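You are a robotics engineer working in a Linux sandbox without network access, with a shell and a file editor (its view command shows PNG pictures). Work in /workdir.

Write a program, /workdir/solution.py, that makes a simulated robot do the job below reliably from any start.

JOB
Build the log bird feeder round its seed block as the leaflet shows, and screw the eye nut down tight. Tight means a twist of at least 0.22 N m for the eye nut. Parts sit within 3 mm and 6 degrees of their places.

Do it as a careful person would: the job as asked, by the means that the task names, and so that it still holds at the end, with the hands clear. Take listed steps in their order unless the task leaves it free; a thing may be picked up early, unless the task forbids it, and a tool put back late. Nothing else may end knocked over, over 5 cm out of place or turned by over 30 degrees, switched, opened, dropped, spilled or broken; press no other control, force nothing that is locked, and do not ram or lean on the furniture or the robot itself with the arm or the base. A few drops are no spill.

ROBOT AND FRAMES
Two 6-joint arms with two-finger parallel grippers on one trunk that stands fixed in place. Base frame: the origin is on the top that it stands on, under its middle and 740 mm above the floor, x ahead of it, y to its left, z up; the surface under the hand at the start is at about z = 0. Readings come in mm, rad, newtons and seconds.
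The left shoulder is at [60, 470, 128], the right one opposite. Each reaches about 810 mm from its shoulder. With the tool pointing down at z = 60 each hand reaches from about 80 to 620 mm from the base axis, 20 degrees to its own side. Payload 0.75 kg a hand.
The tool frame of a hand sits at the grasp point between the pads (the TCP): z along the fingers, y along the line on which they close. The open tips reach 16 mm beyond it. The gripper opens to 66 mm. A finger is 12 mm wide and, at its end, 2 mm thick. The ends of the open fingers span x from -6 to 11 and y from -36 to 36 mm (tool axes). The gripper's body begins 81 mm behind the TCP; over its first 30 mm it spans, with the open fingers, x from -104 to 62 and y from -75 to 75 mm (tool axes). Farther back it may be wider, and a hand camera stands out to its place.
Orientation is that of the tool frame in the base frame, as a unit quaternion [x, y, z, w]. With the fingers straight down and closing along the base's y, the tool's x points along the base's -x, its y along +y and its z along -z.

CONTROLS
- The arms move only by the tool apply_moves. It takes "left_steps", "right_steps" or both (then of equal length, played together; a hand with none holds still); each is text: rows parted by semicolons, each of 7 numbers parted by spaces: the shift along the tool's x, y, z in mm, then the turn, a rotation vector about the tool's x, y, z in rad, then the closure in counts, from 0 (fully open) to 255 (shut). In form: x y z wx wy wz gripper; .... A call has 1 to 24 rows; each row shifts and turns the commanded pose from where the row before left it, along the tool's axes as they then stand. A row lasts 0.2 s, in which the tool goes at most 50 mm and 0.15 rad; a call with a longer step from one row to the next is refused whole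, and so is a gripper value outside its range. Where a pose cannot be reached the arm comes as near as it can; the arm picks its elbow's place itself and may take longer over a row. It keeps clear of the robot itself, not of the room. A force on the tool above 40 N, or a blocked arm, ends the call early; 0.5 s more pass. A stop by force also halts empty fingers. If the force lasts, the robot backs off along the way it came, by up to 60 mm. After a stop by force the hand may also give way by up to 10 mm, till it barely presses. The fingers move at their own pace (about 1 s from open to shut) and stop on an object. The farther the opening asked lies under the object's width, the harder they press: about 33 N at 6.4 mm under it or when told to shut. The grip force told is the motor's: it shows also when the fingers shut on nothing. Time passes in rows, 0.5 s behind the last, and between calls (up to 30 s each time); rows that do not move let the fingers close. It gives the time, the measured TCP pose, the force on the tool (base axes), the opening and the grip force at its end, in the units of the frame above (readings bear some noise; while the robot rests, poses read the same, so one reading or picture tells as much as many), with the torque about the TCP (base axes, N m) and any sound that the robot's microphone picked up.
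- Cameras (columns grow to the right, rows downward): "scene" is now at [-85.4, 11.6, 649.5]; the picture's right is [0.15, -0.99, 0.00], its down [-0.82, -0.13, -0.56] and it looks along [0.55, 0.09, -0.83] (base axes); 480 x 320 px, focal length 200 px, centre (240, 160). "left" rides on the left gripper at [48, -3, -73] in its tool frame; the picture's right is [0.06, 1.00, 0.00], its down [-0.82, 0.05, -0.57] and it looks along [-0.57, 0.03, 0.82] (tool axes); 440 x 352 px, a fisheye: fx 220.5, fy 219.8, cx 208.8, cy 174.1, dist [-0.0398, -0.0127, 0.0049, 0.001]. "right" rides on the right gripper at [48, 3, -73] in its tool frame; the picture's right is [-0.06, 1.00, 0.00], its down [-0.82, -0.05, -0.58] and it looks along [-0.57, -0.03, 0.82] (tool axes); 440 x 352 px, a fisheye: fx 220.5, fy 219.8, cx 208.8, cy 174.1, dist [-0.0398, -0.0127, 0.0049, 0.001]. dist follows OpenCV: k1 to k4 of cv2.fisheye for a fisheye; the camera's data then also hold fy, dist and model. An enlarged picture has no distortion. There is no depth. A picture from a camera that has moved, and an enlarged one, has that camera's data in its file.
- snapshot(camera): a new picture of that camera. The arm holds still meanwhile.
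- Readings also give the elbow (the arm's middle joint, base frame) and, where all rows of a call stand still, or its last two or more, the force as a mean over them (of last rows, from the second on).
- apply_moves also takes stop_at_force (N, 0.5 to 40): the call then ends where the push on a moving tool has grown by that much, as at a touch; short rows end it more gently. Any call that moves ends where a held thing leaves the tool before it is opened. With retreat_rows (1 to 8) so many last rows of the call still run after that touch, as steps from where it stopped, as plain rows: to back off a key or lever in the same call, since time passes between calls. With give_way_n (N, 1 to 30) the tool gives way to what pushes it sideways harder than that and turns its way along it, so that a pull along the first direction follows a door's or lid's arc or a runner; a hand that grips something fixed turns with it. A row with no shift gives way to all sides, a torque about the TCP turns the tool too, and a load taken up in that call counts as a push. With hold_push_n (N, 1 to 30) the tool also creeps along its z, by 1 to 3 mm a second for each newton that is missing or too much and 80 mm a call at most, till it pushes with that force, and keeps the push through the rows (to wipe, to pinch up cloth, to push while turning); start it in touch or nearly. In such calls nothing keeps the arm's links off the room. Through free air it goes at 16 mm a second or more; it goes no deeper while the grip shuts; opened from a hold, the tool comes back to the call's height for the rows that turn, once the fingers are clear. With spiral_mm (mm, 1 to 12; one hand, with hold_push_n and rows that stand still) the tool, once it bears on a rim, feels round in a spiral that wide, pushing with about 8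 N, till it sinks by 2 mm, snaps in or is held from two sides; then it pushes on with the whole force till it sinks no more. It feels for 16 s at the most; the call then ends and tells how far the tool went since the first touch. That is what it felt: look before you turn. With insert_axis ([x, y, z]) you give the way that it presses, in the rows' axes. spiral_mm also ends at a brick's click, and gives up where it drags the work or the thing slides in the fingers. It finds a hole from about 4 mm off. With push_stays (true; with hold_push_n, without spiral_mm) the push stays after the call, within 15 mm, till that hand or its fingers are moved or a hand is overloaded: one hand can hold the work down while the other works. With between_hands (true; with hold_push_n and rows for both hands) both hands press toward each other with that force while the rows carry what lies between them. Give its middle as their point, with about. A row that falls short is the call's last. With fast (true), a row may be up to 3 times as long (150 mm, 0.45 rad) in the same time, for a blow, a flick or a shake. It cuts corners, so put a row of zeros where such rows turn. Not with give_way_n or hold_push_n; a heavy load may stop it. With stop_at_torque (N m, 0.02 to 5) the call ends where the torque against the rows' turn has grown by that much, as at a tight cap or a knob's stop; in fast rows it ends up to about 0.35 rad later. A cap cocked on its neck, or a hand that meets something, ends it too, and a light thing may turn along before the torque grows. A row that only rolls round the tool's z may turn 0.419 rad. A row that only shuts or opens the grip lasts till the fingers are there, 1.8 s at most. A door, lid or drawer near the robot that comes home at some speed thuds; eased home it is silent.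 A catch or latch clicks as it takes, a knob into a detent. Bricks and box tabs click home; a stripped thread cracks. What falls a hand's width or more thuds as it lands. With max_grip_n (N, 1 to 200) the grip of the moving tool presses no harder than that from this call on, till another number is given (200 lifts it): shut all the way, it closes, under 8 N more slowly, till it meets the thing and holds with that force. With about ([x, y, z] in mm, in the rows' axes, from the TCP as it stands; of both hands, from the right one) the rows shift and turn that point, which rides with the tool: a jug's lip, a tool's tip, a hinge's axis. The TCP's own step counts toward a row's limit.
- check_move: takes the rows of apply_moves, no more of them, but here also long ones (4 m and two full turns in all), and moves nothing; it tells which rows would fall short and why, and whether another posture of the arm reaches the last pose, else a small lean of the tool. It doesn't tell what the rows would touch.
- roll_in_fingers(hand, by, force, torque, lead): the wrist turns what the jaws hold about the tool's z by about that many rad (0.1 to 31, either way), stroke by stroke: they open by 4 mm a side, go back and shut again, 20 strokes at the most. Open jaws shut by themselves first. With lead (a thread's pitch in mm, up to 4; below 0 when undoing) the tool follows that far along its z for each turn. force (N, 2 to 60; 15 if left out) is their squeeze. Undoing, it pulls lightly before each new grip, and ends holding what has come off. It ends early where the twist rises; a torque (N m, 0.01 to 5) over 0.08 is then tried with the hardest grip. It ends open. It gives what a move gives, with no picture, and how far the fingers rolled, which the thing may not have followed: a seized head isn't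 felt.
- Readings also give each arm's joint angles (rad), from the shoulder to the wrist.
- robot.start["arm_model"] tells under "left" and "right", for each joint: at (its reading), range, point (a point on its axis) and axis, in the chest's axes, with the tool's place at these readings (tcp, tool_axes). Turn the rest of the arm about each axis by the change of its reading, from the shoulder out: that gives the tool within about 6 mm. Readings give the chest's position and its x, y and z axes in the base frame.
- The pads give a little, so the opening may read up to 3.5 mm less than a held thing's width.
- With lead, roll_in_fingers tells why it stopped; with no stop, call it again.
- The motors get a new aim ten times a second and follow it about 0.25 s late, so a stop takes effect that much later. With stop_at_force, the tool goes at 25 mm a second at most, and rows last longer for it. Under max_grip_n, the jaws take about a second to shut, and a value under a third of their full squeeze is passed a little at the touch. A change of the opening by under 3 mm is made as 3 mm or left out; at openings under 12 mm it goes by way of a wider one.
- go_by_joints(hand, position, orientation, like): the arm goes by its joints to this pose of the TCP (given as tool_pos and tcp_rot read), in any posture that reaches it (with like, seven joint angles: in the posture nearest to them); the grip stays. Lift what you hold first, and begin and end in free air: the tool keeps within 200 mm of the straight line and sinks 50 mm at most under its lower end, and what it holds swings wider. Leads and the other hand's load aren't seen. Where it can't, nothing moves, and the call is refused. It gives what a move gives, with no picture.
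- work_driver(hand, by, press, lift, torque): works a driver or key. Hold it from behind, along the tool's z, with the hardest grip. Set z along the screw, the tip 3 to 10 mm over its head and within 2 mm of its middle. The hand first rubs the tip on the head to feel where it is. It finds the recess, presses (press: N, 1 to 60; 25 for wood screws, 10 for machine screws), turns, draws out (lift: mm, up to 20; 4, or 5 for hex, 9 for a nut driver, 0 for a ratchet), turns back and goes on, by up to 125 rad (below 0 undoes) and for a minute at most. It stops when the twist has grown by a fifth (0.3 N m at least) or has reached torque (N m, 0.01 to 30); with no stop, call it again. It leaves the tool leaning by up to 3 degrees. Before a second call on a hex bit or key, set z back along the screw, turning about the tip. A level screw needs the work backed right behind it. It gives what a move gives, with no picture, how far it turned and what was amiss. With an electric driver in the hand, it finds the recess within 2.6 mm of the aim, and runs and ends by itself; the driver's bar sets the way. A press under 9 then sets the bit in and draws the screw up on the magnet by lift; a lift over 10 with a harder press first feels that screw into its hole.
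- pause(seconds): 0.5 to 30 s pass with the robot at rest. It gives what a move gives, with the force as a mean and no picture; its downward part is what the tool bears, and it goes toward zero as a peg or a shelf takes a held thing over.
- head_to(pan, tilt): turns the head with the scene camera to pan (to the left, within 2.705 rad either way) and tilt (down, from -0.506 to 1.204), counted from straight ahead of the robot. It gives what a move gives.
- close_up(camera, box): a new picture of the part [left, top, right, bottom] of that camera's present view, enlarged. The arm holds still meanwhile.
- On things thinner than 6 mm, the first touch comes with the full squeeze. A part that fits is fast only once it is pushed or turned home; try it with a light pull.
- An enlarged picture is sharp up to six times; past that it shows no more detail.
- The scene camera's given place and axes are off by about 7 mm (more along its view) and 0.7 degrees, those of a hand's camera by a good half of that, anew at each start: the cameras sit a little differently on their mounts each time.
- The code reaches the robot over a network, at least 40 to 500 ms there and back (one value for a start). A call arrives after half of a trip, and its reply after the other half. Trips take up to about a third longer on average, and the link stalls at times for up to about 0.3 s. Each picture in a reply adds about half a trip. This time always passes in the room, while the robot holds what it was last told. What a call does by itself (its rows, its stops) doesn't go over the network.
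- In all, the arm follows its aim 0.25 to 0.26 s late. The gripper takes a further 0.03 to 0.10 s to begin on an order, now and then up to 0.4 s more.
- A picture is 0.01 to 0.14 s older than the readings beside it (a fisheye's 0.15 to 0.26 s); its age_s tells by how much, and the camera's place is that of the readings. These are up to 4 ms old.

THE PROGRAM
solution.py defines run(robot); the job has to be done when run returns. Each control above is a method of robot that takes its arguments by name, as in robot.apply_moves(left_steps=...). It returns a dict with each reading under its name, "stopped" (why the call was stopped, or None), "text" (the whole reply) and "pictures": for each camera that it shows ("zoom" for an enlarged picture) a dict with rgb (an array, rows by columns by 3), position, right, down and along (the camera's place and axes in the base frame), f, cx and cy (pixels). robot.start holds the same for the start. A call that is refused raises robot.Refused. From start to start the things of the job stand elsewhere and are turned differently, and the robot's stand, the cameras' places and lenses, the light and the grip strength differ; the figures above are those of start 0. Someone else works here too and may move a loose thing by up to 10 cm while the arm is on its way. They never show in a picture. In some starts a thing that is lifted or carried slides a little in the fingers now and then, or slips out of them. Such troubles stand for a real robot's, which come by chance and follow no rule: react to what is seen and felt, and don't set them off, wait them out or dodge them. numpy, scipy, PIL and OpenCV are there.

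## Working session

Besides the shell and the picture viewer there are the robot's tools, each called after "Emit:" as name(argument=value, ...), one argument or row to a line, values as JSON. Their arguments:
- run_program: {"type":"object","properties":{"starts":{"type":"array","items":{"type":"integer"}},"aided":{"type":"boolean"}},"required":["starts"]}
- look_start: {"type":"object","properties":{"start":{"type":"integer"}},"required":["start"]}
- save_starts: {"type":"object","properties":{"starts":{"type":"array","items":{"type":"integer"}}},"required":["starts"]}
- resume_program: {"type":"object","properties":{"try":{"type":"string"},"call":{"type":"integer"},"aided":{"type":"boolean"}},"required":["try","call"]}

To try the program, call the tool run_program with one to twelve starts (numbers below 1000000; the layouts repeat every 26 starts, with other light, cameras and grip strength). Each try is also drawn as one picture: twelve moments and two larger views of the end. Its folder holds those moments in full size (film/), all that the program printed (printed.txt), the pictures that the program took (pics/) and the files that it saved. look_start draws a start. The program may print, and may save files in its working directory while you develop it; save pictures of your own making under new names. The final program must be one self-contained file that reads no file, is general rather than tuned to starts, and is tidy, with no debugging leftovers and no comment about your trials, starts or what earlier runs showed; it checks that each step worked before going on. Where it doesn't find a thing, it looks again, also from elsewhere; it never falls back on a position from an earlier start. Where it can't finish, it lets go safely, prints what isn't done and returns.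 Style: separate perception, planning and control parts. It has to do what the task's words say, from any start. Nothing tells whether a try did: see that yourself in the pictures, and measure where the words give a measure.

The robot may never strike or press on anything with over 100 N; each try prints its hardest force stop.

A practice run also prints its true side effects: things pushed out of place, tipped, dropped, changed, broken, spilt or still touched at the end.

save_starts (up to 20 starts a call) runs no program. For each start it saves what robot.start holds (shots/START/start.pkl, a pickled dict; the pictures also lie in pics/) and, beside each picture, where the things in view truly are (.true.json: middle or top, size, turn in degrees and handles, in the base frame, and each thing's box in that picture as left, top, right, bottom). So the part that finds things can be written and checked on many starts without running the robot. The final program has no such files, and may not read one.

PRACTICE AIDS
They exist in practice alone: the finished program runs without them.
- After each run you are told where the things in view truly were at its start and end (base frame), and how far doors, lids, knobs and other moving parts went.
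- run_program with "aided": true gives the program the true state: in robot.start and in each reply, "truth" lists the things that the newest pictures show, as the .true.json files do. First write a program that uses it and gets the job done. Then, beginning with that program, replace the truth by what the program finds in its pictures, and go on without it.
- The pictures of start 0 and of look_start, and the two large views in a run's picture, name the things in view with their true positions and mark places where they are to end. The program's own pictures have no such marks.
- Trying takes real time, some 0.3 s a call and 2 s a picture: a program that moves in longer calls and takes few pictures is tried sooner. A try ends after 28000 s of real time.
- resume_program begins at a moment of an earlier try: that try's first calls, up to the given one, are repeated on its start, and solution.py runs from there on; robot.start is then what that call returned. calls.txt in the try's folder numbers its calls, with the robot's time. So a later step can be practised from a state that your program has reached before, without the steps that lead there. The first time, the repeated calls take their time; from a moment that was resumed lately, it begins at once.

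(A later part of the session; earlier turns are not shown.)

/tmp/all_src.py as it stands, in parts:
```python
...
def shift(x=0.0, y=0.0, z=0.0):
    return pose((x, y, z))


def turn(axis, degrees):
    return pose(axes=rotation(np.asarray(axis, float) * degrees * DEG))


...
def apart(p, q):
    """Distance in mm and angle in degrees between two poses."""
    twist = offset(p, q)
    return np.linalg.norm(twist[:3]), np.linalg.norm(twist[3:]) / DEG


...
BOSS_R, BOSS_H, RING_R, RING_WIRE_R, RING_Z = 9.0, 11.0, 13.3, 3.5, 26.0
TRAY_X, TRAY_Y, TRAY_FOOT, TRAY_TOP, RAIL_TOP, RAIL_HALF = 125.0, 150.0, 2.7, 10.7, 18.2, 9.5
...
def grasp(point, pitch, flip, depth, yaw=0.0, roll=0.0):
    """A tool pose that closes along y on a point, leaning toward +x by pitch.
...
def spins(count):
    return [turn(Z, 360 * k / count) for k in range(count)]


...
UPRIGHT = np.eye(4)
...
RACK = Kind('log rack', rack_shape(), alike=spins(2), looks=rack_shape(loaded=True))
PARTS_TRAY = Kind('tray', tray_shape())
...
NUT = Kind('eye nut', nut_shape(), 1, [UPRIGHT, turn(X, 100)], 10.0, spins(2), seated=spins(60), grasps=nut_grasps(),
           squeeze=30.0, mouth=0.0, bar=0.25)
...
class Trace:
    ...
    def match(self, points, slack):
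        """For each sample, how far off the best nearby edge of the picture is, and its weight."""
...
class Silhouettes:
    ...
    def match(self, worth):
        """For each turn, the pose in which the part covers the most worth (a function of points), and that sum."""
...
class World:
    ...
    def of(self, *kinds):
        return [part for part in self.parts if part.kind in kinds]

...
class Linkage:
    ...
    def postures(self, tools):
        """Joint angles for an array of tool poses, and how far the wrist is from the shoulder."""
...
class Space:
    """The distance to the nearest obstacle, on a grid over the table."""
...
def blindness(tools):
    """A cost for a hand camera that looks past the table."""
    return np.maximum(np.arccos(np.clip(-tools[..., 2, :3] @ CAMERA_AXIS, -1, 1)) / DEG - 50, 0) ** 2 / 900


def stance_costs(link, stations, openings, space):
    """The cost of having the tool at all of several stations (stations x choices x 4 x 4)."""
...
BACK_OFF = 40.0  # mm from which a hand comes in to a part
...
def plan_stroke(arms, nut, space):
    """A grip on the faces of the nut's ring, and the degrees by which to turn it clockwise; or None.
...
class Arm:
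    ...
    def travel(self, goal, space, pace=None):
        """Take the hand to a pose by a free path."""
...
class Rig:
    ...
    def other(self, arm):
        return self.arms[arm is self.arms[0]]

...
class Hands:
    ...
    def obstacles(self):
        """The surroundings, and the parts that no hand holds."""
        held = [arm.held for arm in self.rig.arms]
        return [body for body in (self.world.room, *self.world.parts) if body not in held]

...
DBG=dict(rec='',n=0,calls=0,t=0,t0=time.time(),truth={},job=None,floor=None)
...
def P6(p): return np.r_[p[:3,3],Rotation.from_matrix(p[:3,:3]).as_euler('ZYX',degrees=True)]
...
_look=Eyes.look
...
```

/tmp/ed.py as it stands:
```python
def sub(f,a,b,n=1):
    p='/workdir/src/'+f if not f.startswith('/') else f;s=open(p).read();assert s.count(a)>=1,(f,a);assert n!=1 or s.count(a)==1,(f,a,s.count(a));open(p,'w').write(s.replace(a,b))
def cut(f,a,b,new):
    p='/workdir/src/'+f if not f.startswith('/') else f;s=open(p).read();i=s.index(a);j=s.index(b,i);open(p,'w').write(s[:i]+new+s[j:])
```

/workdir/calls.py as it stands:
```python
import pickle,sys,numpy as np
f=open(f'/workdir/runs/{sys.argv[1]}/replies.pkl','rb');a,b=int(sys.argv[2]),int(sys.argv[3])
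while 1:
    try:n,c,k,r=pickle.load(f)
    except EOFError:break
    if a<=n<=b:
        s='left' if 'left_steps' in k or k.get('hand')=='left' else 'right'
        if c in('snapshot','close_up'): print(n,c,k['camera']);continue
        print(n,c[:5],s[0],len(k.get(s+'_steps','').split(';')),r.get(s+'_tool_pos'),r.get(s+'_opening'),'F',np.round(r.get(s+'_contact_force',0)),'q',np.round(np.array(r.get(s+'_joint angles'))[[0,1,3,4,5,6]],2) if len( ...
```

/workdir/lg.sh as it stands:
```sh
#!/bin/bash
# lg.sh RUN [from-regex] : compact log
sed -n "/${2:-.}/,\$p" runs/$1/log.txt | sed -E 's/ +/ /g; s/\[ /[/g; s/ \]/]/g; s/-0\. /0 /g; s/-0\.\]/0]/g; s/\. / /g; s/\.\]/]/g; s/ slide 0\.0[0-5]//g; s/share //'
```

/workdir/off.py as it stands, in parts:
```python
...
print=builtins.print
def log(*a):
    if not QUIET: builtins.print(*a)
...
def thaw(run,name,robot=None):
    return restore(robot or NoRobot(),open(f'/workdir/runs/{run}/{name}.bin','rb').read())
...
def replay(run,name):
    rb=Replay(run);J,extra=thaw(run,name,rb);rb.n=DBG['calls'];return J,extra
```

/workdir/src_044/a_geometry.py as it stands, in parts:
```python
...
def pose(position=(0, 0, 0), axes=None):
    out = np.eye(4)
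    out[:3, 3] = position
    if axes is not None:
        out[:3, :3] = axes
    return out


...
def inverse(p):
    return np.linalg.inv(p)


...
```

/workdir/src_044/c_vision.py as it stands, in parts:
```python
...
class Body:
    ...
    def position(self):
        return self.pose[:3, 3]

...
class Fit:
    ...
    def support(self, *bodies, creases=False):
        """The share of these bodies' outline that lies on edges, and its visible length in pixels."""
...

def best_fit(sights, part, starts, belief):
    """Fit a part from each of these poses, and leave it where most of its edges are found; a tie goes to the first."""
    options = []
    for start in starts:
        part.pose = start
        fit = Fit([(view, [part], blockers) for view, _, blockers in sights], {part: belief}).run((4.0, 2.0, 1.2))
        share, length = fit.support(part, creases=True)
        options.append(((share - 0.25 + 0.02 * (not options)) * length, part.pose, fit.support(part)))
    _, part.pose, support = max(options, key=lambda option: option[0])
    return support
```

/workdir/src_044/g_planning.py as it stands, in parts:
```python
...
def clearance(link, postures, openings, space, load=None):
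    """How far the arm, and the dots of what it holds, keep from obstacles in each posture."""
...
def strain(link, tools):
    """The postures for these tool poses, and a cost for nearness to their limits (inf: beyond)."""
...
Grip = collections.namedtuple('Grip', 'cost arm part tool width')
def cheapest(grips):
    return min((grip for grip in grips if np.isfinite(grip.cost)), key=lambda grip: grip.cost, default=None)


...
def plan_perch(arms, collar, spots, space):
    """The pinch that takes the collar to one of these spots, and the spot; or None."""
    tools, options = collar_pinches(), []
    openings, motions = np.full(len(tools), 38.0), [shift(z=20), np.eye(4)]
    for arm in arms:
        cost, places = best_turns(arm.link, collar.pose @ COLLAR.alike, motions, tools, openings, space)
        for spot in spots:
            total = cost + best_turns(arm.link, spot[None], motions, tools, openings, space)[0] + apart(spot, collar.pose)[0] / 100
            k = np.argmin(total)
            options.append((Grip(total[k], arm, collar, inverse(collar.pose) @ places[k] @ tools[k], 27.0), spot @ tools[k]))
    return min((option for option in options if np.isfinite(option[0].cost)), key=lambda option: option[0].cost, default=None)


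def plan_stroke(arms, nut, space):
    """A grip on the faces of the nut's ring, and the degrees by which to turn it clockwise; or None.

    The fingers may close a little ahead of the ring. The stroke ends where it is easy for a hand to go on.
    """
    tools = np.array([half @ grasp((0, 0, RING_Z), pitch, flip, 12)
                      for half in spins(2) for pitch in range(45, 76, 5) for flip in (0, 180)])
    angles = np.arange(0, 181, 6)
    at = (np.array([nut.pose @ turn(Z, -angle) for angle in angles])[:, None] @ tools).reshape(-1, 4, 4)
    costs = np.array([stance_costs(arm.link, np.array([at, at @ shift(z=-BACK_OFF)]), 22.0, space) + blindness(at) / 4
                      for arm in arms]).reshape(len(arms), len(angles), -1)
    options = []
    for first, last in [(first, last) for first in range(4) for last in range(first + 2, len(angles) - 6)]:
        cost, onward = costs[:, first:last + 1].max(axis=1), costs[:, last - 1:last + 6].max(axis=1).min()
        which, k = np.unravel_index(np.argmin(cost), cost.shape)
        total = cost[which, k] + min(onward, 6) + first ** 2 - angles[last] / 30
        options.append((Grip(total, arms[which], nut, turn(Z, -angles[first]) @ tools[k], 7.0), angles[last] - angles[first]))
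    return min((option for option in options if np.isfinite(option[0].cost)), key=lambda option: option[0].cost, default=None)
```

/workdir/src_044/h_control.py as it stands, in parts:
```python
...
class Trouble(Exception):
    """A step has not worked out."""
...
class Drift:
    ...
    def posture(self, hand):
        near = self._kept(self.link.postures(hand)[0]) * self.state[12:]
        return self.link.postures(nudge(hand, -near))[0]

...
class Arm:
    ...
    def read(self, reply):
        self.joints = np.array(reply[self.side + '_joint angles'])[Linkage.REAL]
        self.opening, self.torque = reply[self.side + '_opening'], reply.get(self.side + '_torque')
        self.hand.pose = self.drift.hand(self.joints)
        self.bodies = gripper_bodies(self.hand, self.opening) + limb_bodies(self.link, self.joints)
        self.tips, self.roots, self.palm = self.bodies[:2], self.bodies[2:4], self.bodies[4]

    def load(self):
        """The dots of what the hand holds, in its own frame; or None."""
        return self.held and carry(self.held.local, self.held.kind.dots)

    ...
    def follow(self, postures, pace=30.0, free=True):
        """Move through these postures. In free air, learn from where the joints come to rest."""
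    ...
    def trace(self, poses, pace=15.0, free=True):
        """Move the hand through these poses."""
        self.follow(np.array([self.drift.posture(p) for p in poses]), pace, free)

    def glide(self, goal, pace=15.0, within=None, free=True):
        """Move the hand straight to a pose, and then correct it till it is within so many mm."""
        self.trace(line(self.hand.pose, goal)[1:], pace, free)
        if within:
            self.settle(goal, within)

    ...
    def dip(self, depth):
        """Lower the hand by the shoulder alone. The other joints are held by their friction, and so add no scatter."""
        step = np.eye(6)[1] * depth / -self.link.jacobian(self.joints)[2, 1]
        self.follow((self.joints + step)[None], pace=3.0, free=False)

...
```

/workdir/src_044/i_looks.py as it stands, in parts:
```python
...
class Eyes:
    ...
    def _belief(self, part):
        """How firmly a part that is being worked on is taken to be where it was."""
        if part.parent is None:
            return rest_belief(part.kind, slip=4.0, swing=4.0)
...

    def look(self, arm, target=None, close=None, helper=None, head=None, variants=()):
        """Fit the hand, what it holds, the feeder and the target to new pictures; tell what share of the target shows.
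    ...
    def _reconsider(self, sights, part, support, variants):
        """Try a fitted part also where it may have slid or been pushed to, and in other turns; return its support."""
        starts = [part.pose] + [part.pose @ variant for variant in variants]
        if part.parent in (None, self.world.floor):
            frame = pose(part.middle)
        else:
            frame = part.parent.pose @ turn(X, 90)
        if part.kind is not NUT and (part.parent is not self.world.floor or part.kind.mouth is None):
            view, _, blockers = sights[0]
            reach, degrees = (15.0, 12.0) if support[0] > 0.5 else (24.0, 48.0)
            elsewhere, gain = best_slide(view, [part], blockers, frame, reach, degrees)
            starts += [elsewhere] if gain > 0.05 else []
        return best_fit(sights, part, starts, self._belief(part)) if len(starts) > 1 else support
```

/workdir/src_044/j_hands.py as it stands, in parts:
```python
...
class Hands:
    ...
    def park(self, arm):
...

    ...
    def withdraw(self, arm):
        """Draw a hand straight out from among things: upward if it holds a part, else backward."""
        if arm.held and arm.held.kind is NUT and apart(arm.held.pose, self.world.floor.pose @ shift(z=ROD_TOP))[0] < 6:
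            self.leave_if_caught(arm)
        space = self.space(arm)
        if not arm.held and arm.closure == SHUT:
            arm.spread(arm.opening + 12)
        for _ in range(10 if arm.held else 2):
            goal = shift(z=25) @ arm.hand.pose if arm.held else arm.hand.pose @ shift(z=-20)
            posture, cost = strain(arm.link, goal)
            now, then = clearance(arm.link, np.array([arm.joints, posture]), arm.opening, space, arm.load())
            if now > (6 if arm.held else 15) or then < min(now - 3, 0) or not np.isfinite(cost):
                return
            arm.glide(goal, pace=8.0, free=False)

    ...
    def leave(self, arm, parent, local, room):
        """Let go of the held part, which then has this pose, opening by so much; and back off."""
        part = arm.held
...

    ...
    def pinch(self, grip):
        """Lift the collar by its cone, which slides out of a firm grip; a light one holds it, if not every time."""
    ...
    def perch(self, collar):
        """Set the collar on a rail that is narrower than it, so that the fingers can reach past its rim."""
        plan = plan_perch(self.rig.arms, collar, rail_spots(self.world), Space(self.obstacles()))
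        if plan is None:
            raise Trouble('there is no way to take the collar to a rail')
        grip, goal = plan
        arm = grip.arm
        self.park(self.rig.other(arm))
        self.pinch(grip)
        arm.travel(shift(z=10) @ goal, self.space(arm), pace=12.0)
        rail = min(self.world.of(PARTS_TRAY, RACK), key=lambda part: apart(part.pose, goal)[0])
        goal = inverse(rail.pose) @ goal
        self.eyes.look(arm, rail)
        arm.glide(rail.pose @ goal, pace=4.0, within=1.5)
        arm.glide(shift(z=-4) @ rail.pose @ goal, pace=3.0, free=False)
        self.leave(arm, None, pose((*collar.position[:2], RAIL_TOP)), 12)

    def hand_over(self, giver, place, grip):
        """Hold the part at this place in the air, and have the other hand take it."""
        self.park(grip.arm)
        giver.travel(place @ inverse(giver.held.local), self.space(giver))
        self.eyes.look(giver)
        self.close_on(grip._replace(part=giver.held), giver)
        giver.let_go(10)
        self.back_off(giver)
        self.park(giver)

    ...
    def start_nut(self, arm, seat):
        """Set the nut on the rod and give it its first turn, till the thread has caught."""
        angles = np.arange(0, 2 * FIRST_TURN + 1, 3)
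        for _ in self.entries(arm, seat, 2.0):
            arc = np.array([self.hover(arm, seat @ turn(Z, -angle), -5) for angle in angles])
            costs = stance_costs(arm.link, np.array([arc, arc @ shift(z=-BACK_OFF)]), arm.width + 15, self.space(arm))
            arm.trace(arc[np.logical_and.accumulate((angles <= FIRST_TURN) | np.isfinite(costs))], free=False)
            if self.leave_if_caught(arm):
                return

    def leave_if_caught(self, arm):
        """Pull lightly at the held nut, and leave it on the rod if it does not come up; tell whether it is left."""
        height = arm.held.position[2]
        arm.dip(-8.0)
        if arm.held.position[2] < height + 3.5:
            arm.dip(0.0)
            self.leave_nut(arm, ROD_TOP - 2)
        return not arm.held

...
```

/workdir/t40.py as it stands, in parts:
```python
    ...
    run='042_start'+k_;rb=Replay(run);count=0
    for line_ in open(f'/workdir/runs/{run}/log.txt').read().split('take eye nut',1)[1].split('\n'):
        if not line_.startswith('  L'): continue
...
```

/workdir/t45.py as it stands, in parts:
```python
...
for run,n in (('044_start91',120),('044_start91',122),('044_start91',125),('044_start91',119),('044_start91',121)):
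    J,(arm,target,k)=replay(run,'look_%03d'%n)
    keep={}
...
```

```bash
cd /workdir && cat src/f_kinematics.py; sed -n 1,150p src/g_planning.py
```

```text
# ======================================================================================
# Planning: the arm
# ======================================================================================

def about(axis, angles):
    """Rotation matrices about base axis 0, 1 or 2, for an array of angles."""
    a, b = (axis + 1) % 3, (axis + 2) % 3
    out = np.zeros((*np.shape(angles), 3, 3))
    out[..., axis, axis] = 1
    out[..., a, a] = out[..., b, b] = np.cos(angles)
    out[..., b, a] = np.sin(angles)
    out[..., a, b] = -np.sin(angles)
    return out


class Linkage:
    """One arm's links. Its joints: waist, shoulder, elbow, forearm roll, wrist pitch, wrist roll."""

    REAL = [0, 1, 3, 4, 5, 6]
    UPPER = np.array([60.0, 0.0, 300.0])
    FOREARM = 300.0
    HAND = 199.7

    def __init__(self, model, chest):
        self.shoulder, self.lean, self.zero = np.add(model['point'][1], chest), np.eye(3), np.zeros(6)
        self.mirror = np.sign(model['axis'][0][2])
        self.signs = np.array([self.mirror, 1, 1, self.mirror, 1, self.mirror])
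        self.low, self.high = np.array(model['range'])[self.REAL].T

    def frames(self, joints):
        """Elbow, wrist, tool pose and joint axes, for an array of postures."""
        q = (joints + self.zero) * self.signs
        waist = self.lean @ about(2, q[..., 0])
        upper = waist @ about(1, q[..., 1])
        fore = upper @ about(1, q[..., 2]) @ about(2, q[..., 3])
        hand = fore @ about(1, q[..., 4]) @ about(2, q[..., 5])
        elbow = self.shoulder + upper @ self.UPPER
        wrist = elbow + fore[..., 2] * self.FOREARM
        tool = np.zeros((*q.shape[:-1], 4, 4))
        tool[..., :3, :3], tool[..., :3, 3], tool[..., 3, 3] = hand, wrist + hand[..., 2] * self.HAND, 1
        axes = np.stack([waist[..., 2], waist[..., 1], waist[..., 1], fore[..., 2], fore[..., 1], hand[..., 2]], axis=-2)
        return elbow, wrist, tool, axes * self.signs[:, None]

    def tool(self, joints):
        return self.frames(joints)[2]

    def jacobian(self, joints):
        """The tool's twist for a unit turn of each joint, as columns."""
        elbow, wrist, tool, axes = self.frames(joints)
        pivots = np.array([self.shoulder, self.shoulder, elbow, wrist, wrist, wrist])
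        return np.vstack([np.cross(axes, tool[:3, 3] - pivots).T, axes.T])

    def postures(self, tools):
        """Joint angles for an array of tool poses, and how far the wrist is from the shoulder."""
        wrist = (tools[..., :3, 3] - tools[..., :3, 2] * self.HAND - self.shoulder) @ self.lean
        stretch = np.linalg.norm(wrist, axis=-1)
        upper, crank = np.linalg.norm(self.UPPER), np.arctan2(self.UPPER[0], self.UPPER[2])
        bend = np.arccos(np.clip((stretch ** 2 - upper ** 2 - self.FOREARM ** 2) / (2 * upper * self.FOREARM), -1, 1))
        waist = np.arctan2(wrist[..., 1], wrist[..., 0])
        shoulder = (np.arctan2(np.hypot(wrist[..., 0], wrist[..., 1]), wrist[..., 2]) - crank
                    - np.arctan2(self.FOREARM * np.sin(bend), upper + self.FOREARM * np.cos(bend)))
        elbow = bend + crank
        rest = np.swapaxes(self.lean @ about(2, waist) @ about(1, shoulder + elbow), -1, -2) @ tools[..., :3, :3]
        joints = [waist, shoulder, elbow, np.arctan2(rest[..., 1, 2], rest[..., 0, 2]),
                  np.arccos(np.clip(rest[..., 2, 2], -1, 1)), np.arctan2(rest[..., 2, 1], -rest[..., 2, 0])]
        return np.stack(joints, axis=-1) * self.signs - self.zero, stretch


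# ======================================================================================
# Planning: free space, grasps and paths
# ======================================================================================

class Space:
    """The distance to the nearest obstacle, on a grid over the table."""

    CELL, FAR = 4.0, 68.0
    LOW, SIZE = np.array([40.0, -820.0, -8.0]), np.array([196, 411, 113])

    def __init__(self, bodies):
        heights = self.LOW[2] + self.CELL * np.arange(self.SIZE[2])
        self.grid = np.empty(self.SIZE, np.float32)
        self.grid[:] = np.minimum(heights, self.FAR)
        for body in bodies:
            if body.stamp is None or max(apart(body.pose, body.stamp[0])) > 0.3:
                body.stamp = body.pose, [self._patch(solid, body.pose) for solid in body.shape.solids]
            for cells, distances in body.stamp[1]:
                np.minimum(self.grid[cells], distances, out=self.grid[cells])

    def _patch(self, solid, where):
        corners = (carry(where, solid.corners) - self.LOW) / self.CELL
        first = np.clip(corners.min(axis=0) - self.FAR / self.CELL, 0, self.SIZE).astype(int)
        last = np.clip(corners.max(axis=0) + self.FAR / self.CELL + 2, 0, self.SIZE).astype(int)
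        cells = tuple(slice(a, b) for a, b in zip(first, last))
        x, y, z = (np.float32(low + self.CELL * index) for low, index in zip(self.LOW, np.ogrid[cells]))
        distances = np.full(last - first, -np.inf, np.float32)
        for a, b, c, d in np.float32(solid.planes @ inverse(where)):
            np.maximum(distances, (a * x + b * y) + (c * z + d), out=distances)
        return cells, distances

    def distance(self, points):
        index = ((points - self.LOW) / self.CELL).reshape(-1, 3)
        return map_coordinates(self.grid, index.T, order=1, mode='nearest').reshape(points.shape[:-1])


class Outline:
    """The gripper as dots, each with the margin that it has to keep."""

    def __init__(self):
        pieces = [(TIPS[side], 5.0, side) for side in TIPS] + [(ROOTS[side], 12.0, side) for side in ROOTS]
        rows = [(*dot, side, 0.3 * (spacing - 5))
                for shape, spacing, side in [*pieces, (PALM, 18.0, 0)] for dot in shape.dots(spacing)]
        rows = np.array(rows)
        self.closed, self.side = rows[:, :3], rows[:, 3]
        self.margins = rows[:, 4] + 0.04 * np.maximum(-self.closed[:, 2], 0)

    def dots(self, openings):
        return self.closed + np.multiply.outer(np.multiply.outer(openings, self.side / 2), Y)


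GRIPPER = Outline()
CAMERA_AXIS = unit((-0.57, 0.0, 0.82))


def gripper_bodies(hand, opening):
    """The fingertips, the fingers' roots and the palm of a hand."""
    fingers = [Body(shift(y=side * opening / 2), shapes[side], hand) for shapes in (TIPS, ROOTS) for side in (-1, 1)]
    return [*fingers, Body(np.eye(4), PALM, hand)]


def limb_bodies(link, posture):
    joints = (link.shoulder, *link.frames(posture)[:2])
    return [Body(pose(a, axes_from(b - a, np.cross(b - a, Z) + 1e-3)), LIMB) for a, b in zip(joints, joints[1:])]


def clearance(link, postures, openings, space, load=None):
    """How far the arm, and the dots of what it holds, keep from obstacles in each posture."""
    elbow, wrist, tools, _ = link.frames(postures)
    forearm = wrist[:, None] + np.linspace(0, 1, 9)[:, None] * (elbow - wrist)[:, None]
    gaps = [space.distance(carry(tools, GRIPPER.dots(openings))) - GRIPPER.margins,
            2 * (space.distance(forearm) - 45)]
    if load is not None:
        gaps.append(space.distance(carry(tools, load)))
    return np.hstack(gaps).min(axis=1)


def limits(link):
    """The range of each joint that moves keep to; the wrist stays bent, clear of its dead point."""
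    low, high = link.low + 0.06, link.high - 0.06
    low[4], high[4] = 0.2, 1.85
    return low, high


def strain(link, tools):
    """The postures for these tool poses, and a cost for nearness to their limits (inf: beyond)."""
    postures, stretch = link.postures(tools)
    low, high = limits(link)
    room = np.minimum(postures - low, high - postures).min(axis=-1)
    cost = np.maximum(stretch - 565, 0) ** 2 / 500 + np.maximum(0.25 - room, 0) ** 2 * 40
    return postures, np.where((stretch < 600) & (room > 0), cost, np.inf)


def crowding(gap):
    """A cost for passing so near to something."""
    return np.where(gap > 1, np.maximum(7 - np.minimum(gap, 7), 0) ** 2 / 8, np.inf)


def blindness(tools):
    """A cost for a hand camera that looks past the table."""
    return np.maximum(np.arccos(np.clip(-tools[..., 2, :3] @ CAMERA_AXIS, -1, 1)) / DEG - 50, 0) ** 2 / 900


def stance_costs(link, stations, openings, space):
    """The cost of having the tool at all of several stations (stations x choices x 4 x 4)."""
    postures, cost = strain(link, stations)
    cost = cost.max(axis=0)
    cost[np.abs(np.diff(postures, axis=0)).max(axis=(0, 2), initial=0) > 1.2] = np.inf
    openings = np.broadcast_to(openings, cost.shape)
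    gap = np.full(len(cost), np.inf)
    for at_station in postures:
        live = np.flatnonzero(np.isfinite(cost) & (gap > 1))
        for chunk in np.array_split(live, len(live) // 500 + 1):
            gap[chunk] = np.minimum(gap[chunk], clearance(link, at_station[chunk], openings[chunk], space))
    return cost + crowding(gap)


class Path:
    """Finds postures between which straight moves of the joints keep a safe distance from things."""

    WEIGHTS = np.array([3, 3, 2, 0.7, 1, 0.3])
    SAFE = 20.0

    def __init__(self, link, start, goal, opening, space, load=None):
        self.link, self.ends, self.setting = link, np.array([start, goal]), (opening, space, load)
        self.end_gaps, self.end_places = clearance(link, self.ends, *self.setting), link.tool(self.ends)[:, :3, 3]
        low, high = limits(link)
        self.low, self.high = np.minimum(low, self.ends.min(axis=0)), np.maximum(high, self.ends.max(axis=0))
        self.longest = max(603, *link.postures(link.tool(self.ends))[1] + 0.1)

    def advance(self, a, b):
        """The last safe posture on the way from a to b. Near its ends the path may be as close as they are."""
        postures = np.linspace(a, b, int(np.abs((b - a) * self.WEIGHTS).max() / 0.05) + 2)
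        away = np.linalg.norm(self.link.tool(postures)[:, None, :3, 3] - self.end_places, axis=2)
        least = (self.end_gaps - 1 + 0.2 * np.maximum(away - 25, 0)).min(axis=1)
        safe = clearance(self.link, postures, *self.setting) >= np.minimum(least, self.SAFE)
        safe &= np.all((postures >= self.low - 1e-6) & (postures <= self.high + 1e-6), axis=1)
        safe &= self.link.postures(self.link.tool(postures))[1] < self.longest
        return b if safe.all() else postures[max(np.argmin(safe) - 2, 0)]

    def free(self, *corners):
        return all(self.advance(a, b) is b for a, b in zip(corners, corners[1:]))

    def find(self):
        start, goal = self.ends
        retreats = ((0, 0), (30, 0), (70, 0), (130, 0), (30, 40), (110, 50))
        stops = [[self.link.postures(shift(z=up) @ self.link.tool(end) @ shift(z=-back))[0] for up, back in retreats]
                 for end in self.ends]
        stops = [[stop for stop in near_end if self.free(end, stop)] for end, near_end in zip(self.ends, stops)]
        ways = [[start, a, b, goal] for a, b in itertools.product(*stops)]
```

```bash
cd /workdir && ./lg.sh 044_start86 'dip -8' | grep -E '^CP|grip|^stroke|^ L' | cut -c1-110 | sed -E 's/hand \[[^]]*\]//' | head -32; cat > t46.py <<'E'
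from off import *
import sys
run,cp=sys.argv[1:3]
J,_=thaw(run,cp);nut=J.world.of(NUT)[0];arms=J.rig.arms
space=Space([b for b in J.hands.obstacles() if b is not nut])
print(P6(nut.pose))
tools = np.array([half @ grasp((0, 0, RING_Z), pitch, flip, 12) for half in spins(2) for pitch in range(45, 76, 5) for flip in (0, 180)])
angles=np.arange(0,181,6)
at = (np.array([nut.pose @ turn(Z, -angle) for angle in angles])[:, None] @ tools).reshape(-1, 4, 4)
for arm in arms:
    c=(stance_costs(arm.link, np.array([at, at @ shift(z=-BACK_OFF)]), 22.0, space) + blindness(at) / 4).reshape(len(angles),-1)
    q=arm.link.postures(at)[0].reshape(len(angles),-1,6);rate=np.abs(np.diff(q,axis=0)).max(axis=2)
    for k in range(len(tools)):
        if np.isfinite(c[:,k]).any(): print(arm.side[0],k//14,45+5*(k%14//2),k%2,''.join('.' if not np.isfinite(x) else str(min(int(x),9)) for x in c[:,k]),''.join('.' if not np.isfinite(x) else str(min(int(r*10),9)) for x,r in zip(c[:,k],rate[:,k])))
g,s=plan_stroke(arms,nut,space);print(g.arm.side,g.cost,s)
E
QUIET=1 python3 t46.py 044_start86 cp_727
```

```text
CP 611 stage 0 try 1 t 952 real 1386
 L117 c617 l 0.71/2674 0.73/814  tgt [-0.8 -1.3 -0.1 -0.4 0.1 0.3] fl [-1.1
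 grip left 5.8 33.0
stroke [-0.35, -0.2, -0.14] z 203.3 floor [494 33.7 88.7] [([489.0, 38.0, 103.0], 90.0)]
CP 628 stage 0 try 2 t 984 real 1442
 L118 c633 r 0.76/3533 0.45/760  tgt [4.3 1.2 0.8 -0.1 -0.1 -8.7] fl [4.4 0.9 0.
 L119 c636 r 0.81/3387 0.73/794  tgt [0 0.1 0.2 0 0.1 10.2] fl [0 0.1 0.1] T none 
 L120 c639 r 0.83/3551 0.79/798  tgt [-0.1 0.1 0 0 0.3 0] fl [-0.1 0 0] T none 
 grip right 5.8 33.1
stroke [-0.14] z 204.3 floor [498.2 34.8 89] [([493.0, 35.0, 103.0], 89.0)]
CP 649 stage 0 try 3 t 1017 real 1490
 L121 c654 r 0.79/2802 0.70/838  tgt [-2.3 -2.4 -0.6 0.2 0.1 2.5] fl [-2 -2.1 0.3] 
 grip right 5.8 32.6
stroke [-0.37] z 203.7 floor [496.2 32.7 89.3] [([490.0, 32.0, 103.0], 90.0)]
CP 662 stage 0 try 4 t 1040 real 1526
 L122 c666 r 0.76/2952 0.60/841  tgt [-3.3 -3 0 0.1 0 0.9] fl [-2.8 -3 -0.5] T
 grip right 5.8 32.9
stroke [-0.29] z 203.6 floor [493.4 29.7 88.8] [([486.0, 27.0, 103.0], 89.0)]
CP 674 stage 0 try 5 t 1056 real 1555
 L123 c679 r 0.81/2776 0.81/743  tgt [-1 -0.4 0.5 0.1 0.1 0.4] fl [-0.9 -0.6 -0.3]
 grip right 5.8 33.1
stroke [-0.08, -0.06] z 204.1 floor [492.5 29.1 88.5] [([487.0, 29.0, 103.0], 89.0)]
CP 688 stage 0 try 6 t 1081 real 1594
 L124 c694 l 0.77/2456 0.67/802  tgt [-0.3 -0.2 -0.7 0 0 -0.1] fl [-0.4 -0.6 -0.3] 
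 L125 c697 l 0.81/2472 0.77/790  tgt [0.2 0 0.1 0.1 0 -0.4] fl [0.2 -0.1 -0.1] T non
 grip left 6.1 33.0
stroke [-0.13, -0.31, -0.2, -0.16] z 203.2 floor [492.4 28.3 88.1] [([488.0, 29.0, 103.0], 89.0)]
CP 710 stage 0 try 7 t 1120 real 1661
 L126 c715 r 0.84/3819 0.77/777  tgt [-0.3 2.6 0.5 -0.1 0.2 1.8] fl [-0.4 2.1 0.1] 
 L127 c718 r 0.82/3518 0.82/780  tgt [0 0.3 0 0 0.1 -0.1] fl [0.1 0.1 0] T none 
 grip right 5.8 32.9
stroke [-0.17, -0.07] z 203.6 floor [492.1 30.6 88.2] [([487.0, 31.0, 103.0], 89.0)]
[ 490.1   31.3  203.7 -121.5    0.1    0.6]
l 0 45 0 .........00000000.200000001.... .........11011112.111111112...
l 0 45 1 .........100000000000000001.... .........110111111111111112...
l 0 50 0 ........300000000.1000000001... ........111111122.2211111114..
l 0 50 1 .........0000000000000000002... .........1111112222211111113..
l 0 55 0 ........000000000.1000000000... ........111111123.3211111112..
l 0 55 1 ........10000000000000000001... ........11111112332211111112..
l 0 60 0 ........000000000110000000001.. ........111111124942111111124.
l 0 60 1 ........000000000110000000002.. ........111111124432111111123.
l 0 65 0 ........000000001..1000000000.. ........111111125..1111111113.
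l 0 65 1 ........000000002..2000000001.. ........111111125..2111111124.
l 0 70 0 ........000000002..2000000000.. ........111111112..1111111112.
l 0 70 1 ........111101013..2100000001.. ........111111111..1111111113.
l 0 75 0 ..........0000001..10000000002. ..........1111125..21111111123
l 0 75 1 .........43433112..21111100013. .........11111125..21111111123
r 0 45 0 0..10001....................... 1..11111......................
r 0 45 1 00000012....................... 11111113......................
r 0 50 0 0..000001...................... 2..111112.....................
r 0 50 1 000000001...................... 222111113.....................
r 0 55 0 02.000000...................... 29.211111.....................
r 0 55 1 000000000...................... 222211111.....................
r 0 60 0 0110000000..................... 3932111112....................
r 0 60 1 0000000003..................... 3332111112....................
r 0 65 0 1..100000...................... 4..211111.....................
r 0 65 1 1321000002..................... 4542111111....................
r 0 70 0 ...200000...................... ...111111.....................
r 0 70 1 3..310011...................... 5..111111.....................
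r 0 75 0 ...20000....................... ...11111......................
r 0 75 1 ...311133...................... ...111111.....................
r 1 45 0 ..........................10000 ..........................1111
r 1 45 1 ..........................21000 ..........................1111
r 1 50 0 .........................100000 .........................11111
r 1 50 1 .........................100000 .........................11111
r 1 55 0 ........................1000000 ........................111112
r 1 55 1 ........................2000000 ........................111112
r 1 60 0 .......................10000000 .......................2111112
r 1 60 1 .......................21000000 .......................2111112
r 1 65 0 .......................10000001 .......................1111112
r 1 65 1 .......................10000001 .......................1111112
r 1 70 0 ......................20000000. ......................21111111
r 1 70 1 .......................10000013 .......................1111111
r 1 75 0 ......................10000000. ......................21111111
r 1 75 1 ......................21000001. ......................21111111
right 0.09533643451128326 54
```

```bash
cd /workdir && QUIET=1 python3 t46.py 044_start86 cp_628 | grep -vE ' (50|60|70) '; QUIET=1 python3 t46.py 044_start86 cp_649 | sed -n '1p;$p';QUIET=1 python3 t46.py 044_start86 cp_662 | sed -n '1p;$p'; python3 calls.py 044_start86 640 662 q | grep -v 'snap\|close'
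```

```text
[492.   34.1 203.6  86.4   0.1  -0.6]
l 0 45 0 01............................. 13............................
l 0 45 1 02............................. 13............................
l 0 55 0 001............................ 113...........................
l 0 55 1 002............................ 114...........................
l 0 65 0 0001........................... 1124..........................
l 0 65 1 0002........................... 1123..........................
l 0 75 0 0000........................... 1123..........................
l 0 75 1 0001........................... 1123..........................
l 1 45 0 ..............00000001.10000000 ..............11111112.1111111
l 1 45 1 ..............00000000000000000 ..............1111111111111111
l 1 55 0 .............000000000.00000000 .............111111223.2211111
l 1 55 1 .............000000000000000000 .............11111122332211111
l 1 65 0 .............00000000...0000000 .............11111113...111111
l 1 65 1 .............000000012.31000000 .............111111137.3111111
l 1 75 0 ..............40000002.20000000 ..............11111137.3211111
l 1 75 1 .............444341113..1111000 .............111111137..111111
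r 0 55 0 .............................10 .............................1
r 0 55 1 .............................10 .............................1
r 0 65 0 ............................000 ............................11
r 0 65 1 ............................100 ............................11
r 0 75 0 ...........................1000 ...........................211
r 0 75 1 ...........................2100 ...........................211
r 1 45 0 .10001..00012.................. .11111..11113.................
r 1 45 1 .21000000011................... .11111111111..................
r 1 55 0 000000.1000000................. 111122.2111112................
r 1 55 1 00000000000003................. 11112222111112................
r 1 65 0 000001.2000000................. 111135.3111111................
r 1 65 1 000002.2100000................. 111135.3211111................
r 1 75 0 00001...10002.................. 11112...11111.................
r 1 75 1 00012...21114.................. 11112...11111.................
right -0.455522980916261 24
[496.3  35.6 204.5  64.1  -0.   -0.6]
right 0.4040577765776744 12
[494.2  33.1 203.9  54.8  -0.2  -0.5]
right 0.08525478436025025 18
640 apply r 6 [494.7, 15.4, 237.4] 18.8 F [-17. -13.  -4.] q [0.63 0.64 0.94 0.95 0.98 1.92]  
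641 apply r 4 [495.8, 28.1, 230.4] 18.8 F [-16. -13.  -4.] q [0.65 0.68 0.88 0.93 0.97 1.94]  
642 apply r 2 [495.6, 28.4, 233.7] 18.8 F [19. 15.  2.] q [0.65 0.68 0.87 0.93 0.97 1.94]  
643 apply r 2 [495.7, 27.9, 232.7] 18.8 F [20. 14.  2.] q [0.65 0.68 0.88 0.93 0.97 1.95]  
644 apply r 3 [495.7, 27.8, 233.2] 5.8 F [18. 15.  3.] q [0.65 0.68 0.88 0.94 0.97 1.94]  
645 apply r 2 [495.2, 26.7, 232.2] 5.8 F [19. 15.  9.] q [0.65 0.65 0.95 0.99 0.93 1.88]  
646 apply r 8 [491.9, 26.0, 231.3] 5.8 F [15. 12.  4.] q [0.77 0.48 1.25 0.74 0.44 2.26]  
647 apply r 2 [489.5, 24.1, 232.7] 5.8 F [-7. -5. -2.] q [0.77 0.47 1.22 0.64 0.49 2.37]  
648 apply r 2 [489.6, 24.9, 236.9] 21.8 F [ 1.  1. -2.] q [0.77 0.47 1.22 0.64 0.5  2.38]  
649 apply r 7 [472.8, -6.5, 258.5] 21.8 F [13. 12. -0.] q [0.74 0.34 1.36 0.68 0.5  2.33]  
650 apply r 2 [471.7, -7.0, 257.5] 18.6 F [14. 14.  2.] q [0.74 0.34 1.36 0.69 0.5  2.32]  
651 apply r 24 [473.6, 3.0, 271.1] 18.6 F [-13. -11.  -7.] q [0.76 0.41 1.15 0.47 0.72 0.61]  
652 apply r 15 [477.6, 6.2, 261.4] 18.6 F [-11. -10.  -5.] q [ 0.76  0.46  1.05  0.38  0.81 -0.52]  
655 apply r 6 [486.6, 19.4, 245.2] 18.6 F [-15. -14.  -5.] q [ 0.76  0.52  1.01  0.43  0.78 -0.58]  
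656 apply r 4 [491.5, 29.2, 237.6] 18.6 F [-15. -15.  -7.] q [ 0.77  0.57  0.96  0.42  0.79 -0.58]  
657 apply r 3 [490.6, 29.5, 237.4] 5.8 F [-14. -14.   1.] q [ 0.77  0.57  0.96  0.42  0.79 -0.58]  
658 apply r 2 [491.7, 29.9, 237.0] 5.8 F [ 6.  4. 14.] q [ 0.77  0.55  1.01  0.46  0.73 -0.61]  
659 apply r 7 [490.2, 30.3, 236.5] 5.8 F [13. 13.  6.] q [ 0.83  0.51  1.08  0.17  0.62 -0.24]  
660 apply r 2 [486.1, 25.7, 237.0] 5.8 F [-15. -16. -14.] q [ 0.83  0.51  1.05  0.15  0.7  -0.22]  
661 apply r 2 [486.2, 27.1, 239.7] 21.8 F [-3. -5. -4.] q [ 0.83  0.52  1.04  0.15  0.69 -0.21]  
662 apply r 7 [468.8, 1.9, 267.1] 21.8 F [14. 16.  4.] q [ 0.82  0.39  1.15  0.17  0.71 -0.23]  
```

```bash
cd /workdir && cat /tmp/ed.py
python3 - <<'E'
import sys;sys.path.insert(0,'/tmp')
from ed import *
cut('g_planning.py','def plan_stroke(','\0END','''def turning_costs(link, arcs, opening, space):
    """The cost of each pose on some arcs (steps x arcs x 4 x 4), where the joints are to move evenly and the arm to stay bent."""
    at = arcs.reshape(-1, 4, 4)
    cost = stance_costs(link, np.array([at, at @ shift(z=-BACK_OFF)]), opening, space).reshape(len(arcs), -1)
    postures, stretch = link.postures(arcs)
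    rate = np.abs(np.diff(postures, axis=0, prepend=postures[:1])).max(axis=2)
    cost += blindness(arcs) / 4 + np.maximum(stretch - 578, 0) ** 2 / 70 + np.maximum(rate / 0.15 - 1, 0) ** 2
    return np.where(rate < 0.7, cost, np.inf)


def plan_stroke(arms, nut, space):
    """A grip on the faces of the nut's ring, and the degrees by which to turn it clockwise; or None.

    It begins the easiest chain of strokes for the next half turn. The fingers may close a little ahead of the ring.
    """
    tools = np.array([half @ grasp((0, 0, RING_Z), pitch, flip, 12)
                      for half in spins(2) for pitch in range(45, 76, 5) for flip in (0, 180)])
    angles = np.arange(0, 301, 6)
    arcs = np.array([nut.pose @ turn(Z, -angle) for angle in angles])[:, None] @ tools
    costs = np.hstack([turning_costs(arm.link, arcs, 22.0, space) for arm in arms])
    onward = 20.0 * (angles < 180) - angles / 30
    for now in range(29, -1, -1):
        strokes = np.full((4, *costs.shape), np.inf)
        for ahead, stroke in enumerate(strokes):
            stroke[now + ahead + 2:] = np.maximum.accumulate(costs[now + ahead:])[2:] + ahead ** 2 + 3
        strokes += onward[:, None]
        onward[now] = min(onward[now], strokes.min())
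    first, last, k = np.unravel_index(np.argmin(strokes), strokes.shape)
    grip = Grip(strokes.min(), arms[k // len(tools)], nut, turn(Z, -angles[first]) @ tools[k % len(tools)], 7.0)
    return cheapest([grip]) and (grip, angles[last] - angles[first])
''') if 0 else None
E
```

```text
def sub(f,a,b,n=1):
    p='/workdir/src/'+f if not f.startswith('/') else f;s=open(p).read();assert s.count(a)>=1,(f,a);assert n!=1 or s.count(a)==1,(f,a,s.count(a));open(p,'w').write(s.replace(a,b))
def cut(f,a,b,new):
    p='/workdir/src/'+f if not f.startswith('/') else f;s=open(p).read();i=s.index(a);j=s.index(b,i);open(p,'w').write(s[:i]+new+s[j:])
```

```bash
cd /workdir && python3 - <<'E'
import sys;sys.path.insert(0,'/tmp')
from ed import *
p='/workdir/src/g_planning.py';s=open(p).read();s=s[:s.index('def plan_stroke(')]+'''def turning_costs(link, arcs, opening, space):
    """The cost of each pose on some arcs (steps x arcs x 4 x 4). The joints are to move evenly, and the arm to stay bent."""
    at = arcs.reshape(-1, 4, 4)
    cost = stance_costs(link, np.array([at, at @ shift(z=-BACK_OFF)]), opening, space).reshape(len(arcs), -1)
    postures, stretch = link.postures(arcs)
    rate = np.abs(np.diff(postures, axis=0, prepend=postures[:1])).max(axis=2)
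    cost += blindness(arcs) / 4 + np.maximum(stretch - 578, 0) ** 2 / 70 + np.maximum(rate / 0.15 - 1, 0) ** 2
    return np.where(rate < 0.7, cost, np.inf)


def plan_stroke(arms, nut, space):
    """A grip on the faces of the nut's ring, and the degrees by which to turn it clockwise; or None.

    It begins the easiest chain of strokes for the next half turn. The fingers may close a little ahead of the ring.
    """
    tools = np.array([half @ grasp((0, 0, RING_Z), pitch, flip, 12)
                      for half in spins(2) for pitch in range(45, 76, 5) for flip in (0, 180)])
    angles = np.arange(0, 301, 6)
    arcs = np.array([nut.pose @ turn(Z, -angle) for angle in angles])[:, None] @ tools
    costs = np.hstack([turning_costs(arm.link, arcs, 22.0, space) for arm in arms])
    onward = 20.0 * (angles < 180) - angles / 30
    for now in np.flatnonzero(angles < 180)[::-1]:
        strokes = np.full((4, *costs.shape), np.inf)
        for ahead, stroke in enumerate(strokes):
            stroke[now + ahead + 2:] = np.maximum.accumulate(costs[now + ahead:])[2:] + ahead ** 2 + 3
        strokes += onward[:, None]
        onward[now] = min(onward[now], strokes.min())
    first, last, k = np.unravel_index(np.argmin(strokes), strokes.shape)
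    grip = Grip(strokes.min(), arms[k // len(tools)], nut, turn(Z, -angles[first]) @ tools[k % len(tools)], 7.0)
    return cheapest([grip]) and (grip, angles[last] - angles[first])

'''
open(p,'w').write(s)
sub('j_hands.py','''            costs = stance_costs(arm.link, np.array([arc, arc @ shift(z=-BACK_OFF)]), arm.width + 15, self.space(arm))
''','''            costs = turning_costs(arm.link, arc[:, None], arm.width + 15, self.space(arm))[:, 0]
''')
sub('j_hands.py','''        arm.dip(-8.0)
        if arm.held.position[2] < height + 3.5:''','''        arm.dip(-14.0)
        if arm.held.position[2] < height + 4.5:''')
sub('j_hands.py','''        arm.glide(shift(z=-4) @ rail.pose @ goal, pace=3.0, free=False)
''','''        arm.dip(max(collar.position[2] - RAIL_TOP - 2, 0))
''')
sub('j_hands.py','''            posture, cost = strain(arm.link, goal)
            now, then = clearance(arm.link, np.array([arm.joints, posture]), arm.opening, space, arm.load())
            if now > (6 if arm.held else 15) or then < min(now - 3, 0) or not np.isfinite(cost):
                return
''','''            posture, cost = strain(arm.link, goal)
            now, then = clearance(arm.link, np.array([arm.joints, posture]), arm.opening, space, arm.load())
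            if now > (6 if arm.held else 15) or then < min(now - 3, 0) or not np.isfinite(cost) or jumps([arm.joints, posture]):
                return
''')
sub('g_planning.py','''def crowding(gap):''','''def jumps(postures):
    """Whether a joint leaps between postures for poses that are near each other, as it does at the end of its range."""
    return np.abs(np.diff(postures, axis=0)).max(axis=(0, -1), initial=0) > 1.2


def crowding(gap):''')
sub('g_planning.py','''    cost[np.abs(np.diff(postures, axis=0)).max(axis=(0, 2), initial=0) > 1.2] = np.inf
''','''    cost[jumps(postures)] = np.inf
''')
sub('h_control.py','''        self.follow(np.array([self.drift.posture(p) for p in poses]), pace, free)
''','''        postures = np.array([self.drift.posture(p) for p in poses])
        if jumps([self.joints, *postures]):
            raise Trouble(f'the {self.side} wrist is at the end of its range')
        self.follow(postures, pace, free)
''')
sub('c_vision.py','def best_fit(sights, part, starts, belief):','def best_fit(sights, part, starts, belief, slacks=(4.0, 2.0, 1.2)):')
sub('c_vision.py','{part: belief}).run((4.0, 2.0, 1.2))','{part: belief}).run(slacks)')
cut('i_looks.py','''        starts = [part.pose] + [part.pose @ variant''','''        if part.kind is not NUT and (part.parent''','''        starts = [part.pose] + [part.pose @ variant for variant in variants]
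        held = part.parent not in (None, self.world.floor)
        frame = pose(part.middle, (part.parent.pose @ turn(X, 90) if held else UPRIGHT)[:3, :3])
        if part.kind is NUT and held and support[0] < 0.68:
            slips = [shift(x, y) @ turn(Z, angle) for x, y, angle in itertools.product((0, -4, 4), (0, -4, 4), (0, -12, 12))]
            return best_fit(sights, part, frame @ slips @ inverse(frame) @ part.pose, self._belief(part), (12.0, 6.0, 3.0, 1.2))
''')
E
grep -n "def line" -A8 src/a_geometry.py; sed -n '/def _reconsider/,$p' src/i_looks.py
```

```text
81:def line(start, end, step=5.0):
82-    """Poses evenly spread from start to end, about so many mm (or half as many degrees) apart."""
83-    distance, angle = apart(end, start)
84-    count = int(max(distance, 2 * angle) / step) + 2
85-    return np.array([nudge(start, share * offset(end, start)) for share in np.linspace(0, 1, count)])
86-
87-
88-def axes_from(z, x):
89-    """Right-handed axes with the given z, and their x as near as can be to the given one."""
    def _reconsider(self, sights, part, support, variants):
        """Try a fitted part also where it may have slid or been pushed to, and in other turns; return its support."""
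        starts = [part.pose] + [part.pose @ variant for variant in variants]
        held = part.parent not in (None, self.world.floor)
        frame = pose(part.middle, (part.parent.pose @ turn(X, 90) if held else UPRIGHT)[:3, :3])
        if part.kind is NUT and held and support[0] < 0.68:
            slips = [shift(x, y) @ turn(Z, angle) for x, y, angle in itertools.product((0, -4, 4), (0, -4, 4), (0, -12, 12))]
            return best_fit(sights, part, frame @ slips @ inverse(frame) @ part.pose, self._belief(part), (12.0, 6.0, 3.0, 1.2))
        if part.kind is not NUT and (part.parent is not self.world.floor or part.kind.mouth is None):
            view, _, blockers = sights[0]
            reach, degrees = (15.0, 12.0) if support[0] > 0.5 else (24.0, 48.0)
            elsewhere, gain = best_slide(view, [part], blockers, frame, reach, degrees)
            starts += [elsewhere] if gain > 0.05 else []
        return best_fit(sights, part, starts, self._belief(part)) if len(starts) > 1 else support
```

```bash
cd /workdir && python3 - <<'E'
import sys;sys.path.insert(0,'/tmp')
from ed import *
sub('i_looks.py','''        frame = pose(part.middle, (part.parent.pose @ turn(X, 90) if held else UPRIGHT)[:3, :3])
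''','''        frame = part.parent.pose @ turn(X, 90) if held else pose(part.middle)
''')
cut('j_hands.py','''        grip, goal = plan
        arm = grip.arm
        self.park(self.rig.other(arm))
        self.pinch''','''    def hand_over(''','''        grip, place = plan
        arm = grip.arm
        self.park(self.rig.other(arm))
        self.pinch(grip)
        arm.travel(shift(z=13) @ place @ inverse(collar.local), self.space(arm), pace=12.0)
        rail = min(self.world.of(PARTS_TRAY, RACK), key=lambda part: apart(part.pose, place)[0])
        place = inverse(rail.pose) @ place
        self.eyes.look(arm, rail)
        arm.glide(shift(z=3) @ rail.pose @ place @ inverse(collar.local), pace=4.0, within=1.2)
        self.leave(arm, None, pose((*collar.position[:2], RAIL_TOP)), 12)

''')
sub('g_planning.py','''"""The pinch that takes the collar to one of these spots, and the spot; or None."""''','''"""The pinch that takes the collar to one of these spots, and its pose there; or None."""''')
sub('g_planning.py','''            options.append((Grip(total[k], arm, collar, inverse(collar.pose) @ places[k] @ tools[k], 27.0), spot @ tools[k]))
''','''            spin = inverse(collar.pose) @ places[k]
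            options.append((Grip(total[k], arm, collar, spin @ tools[k], 27.0), spot @ inverse(spin)))
''')
E
cat > t47.py <<'E'
from off import *
import re,off
# replay all looks with a held nut
for run in sys.argv[1:]:
    lines=open(f'/workdir/runs/{run}/log.txt').read().split('\n');on=False
    for l in lines:
        if l.startswith('take '): on=l.startswith('take eye nut')
        m=re.match(r'  L(\d+) ',l)
        if on and m and 'held' in l:
            J,(arm,target,k)=replay(run,'look_%03d'%int(m[1]));DBG['rec']='';t=time.time()
            try: off._look(J.eyes,arm,target,**k)
            except Trouble as e: print('TROUBLE',e)
            print(run[-3:],m[1],l.split('hand')[0].split()[-1],DBG['rec'],'%.0fs'%(time.time()-t))
E
QUIET=1 python3 t47.py 044_start{91,86,104,107,108,110,87} 042_start{80,89,95,85} 2>&1 | grep -E 'BEST|TROU|Err'
```

```text
TypeError: best_fit() takes 4 positional arguments but 5 were given
```

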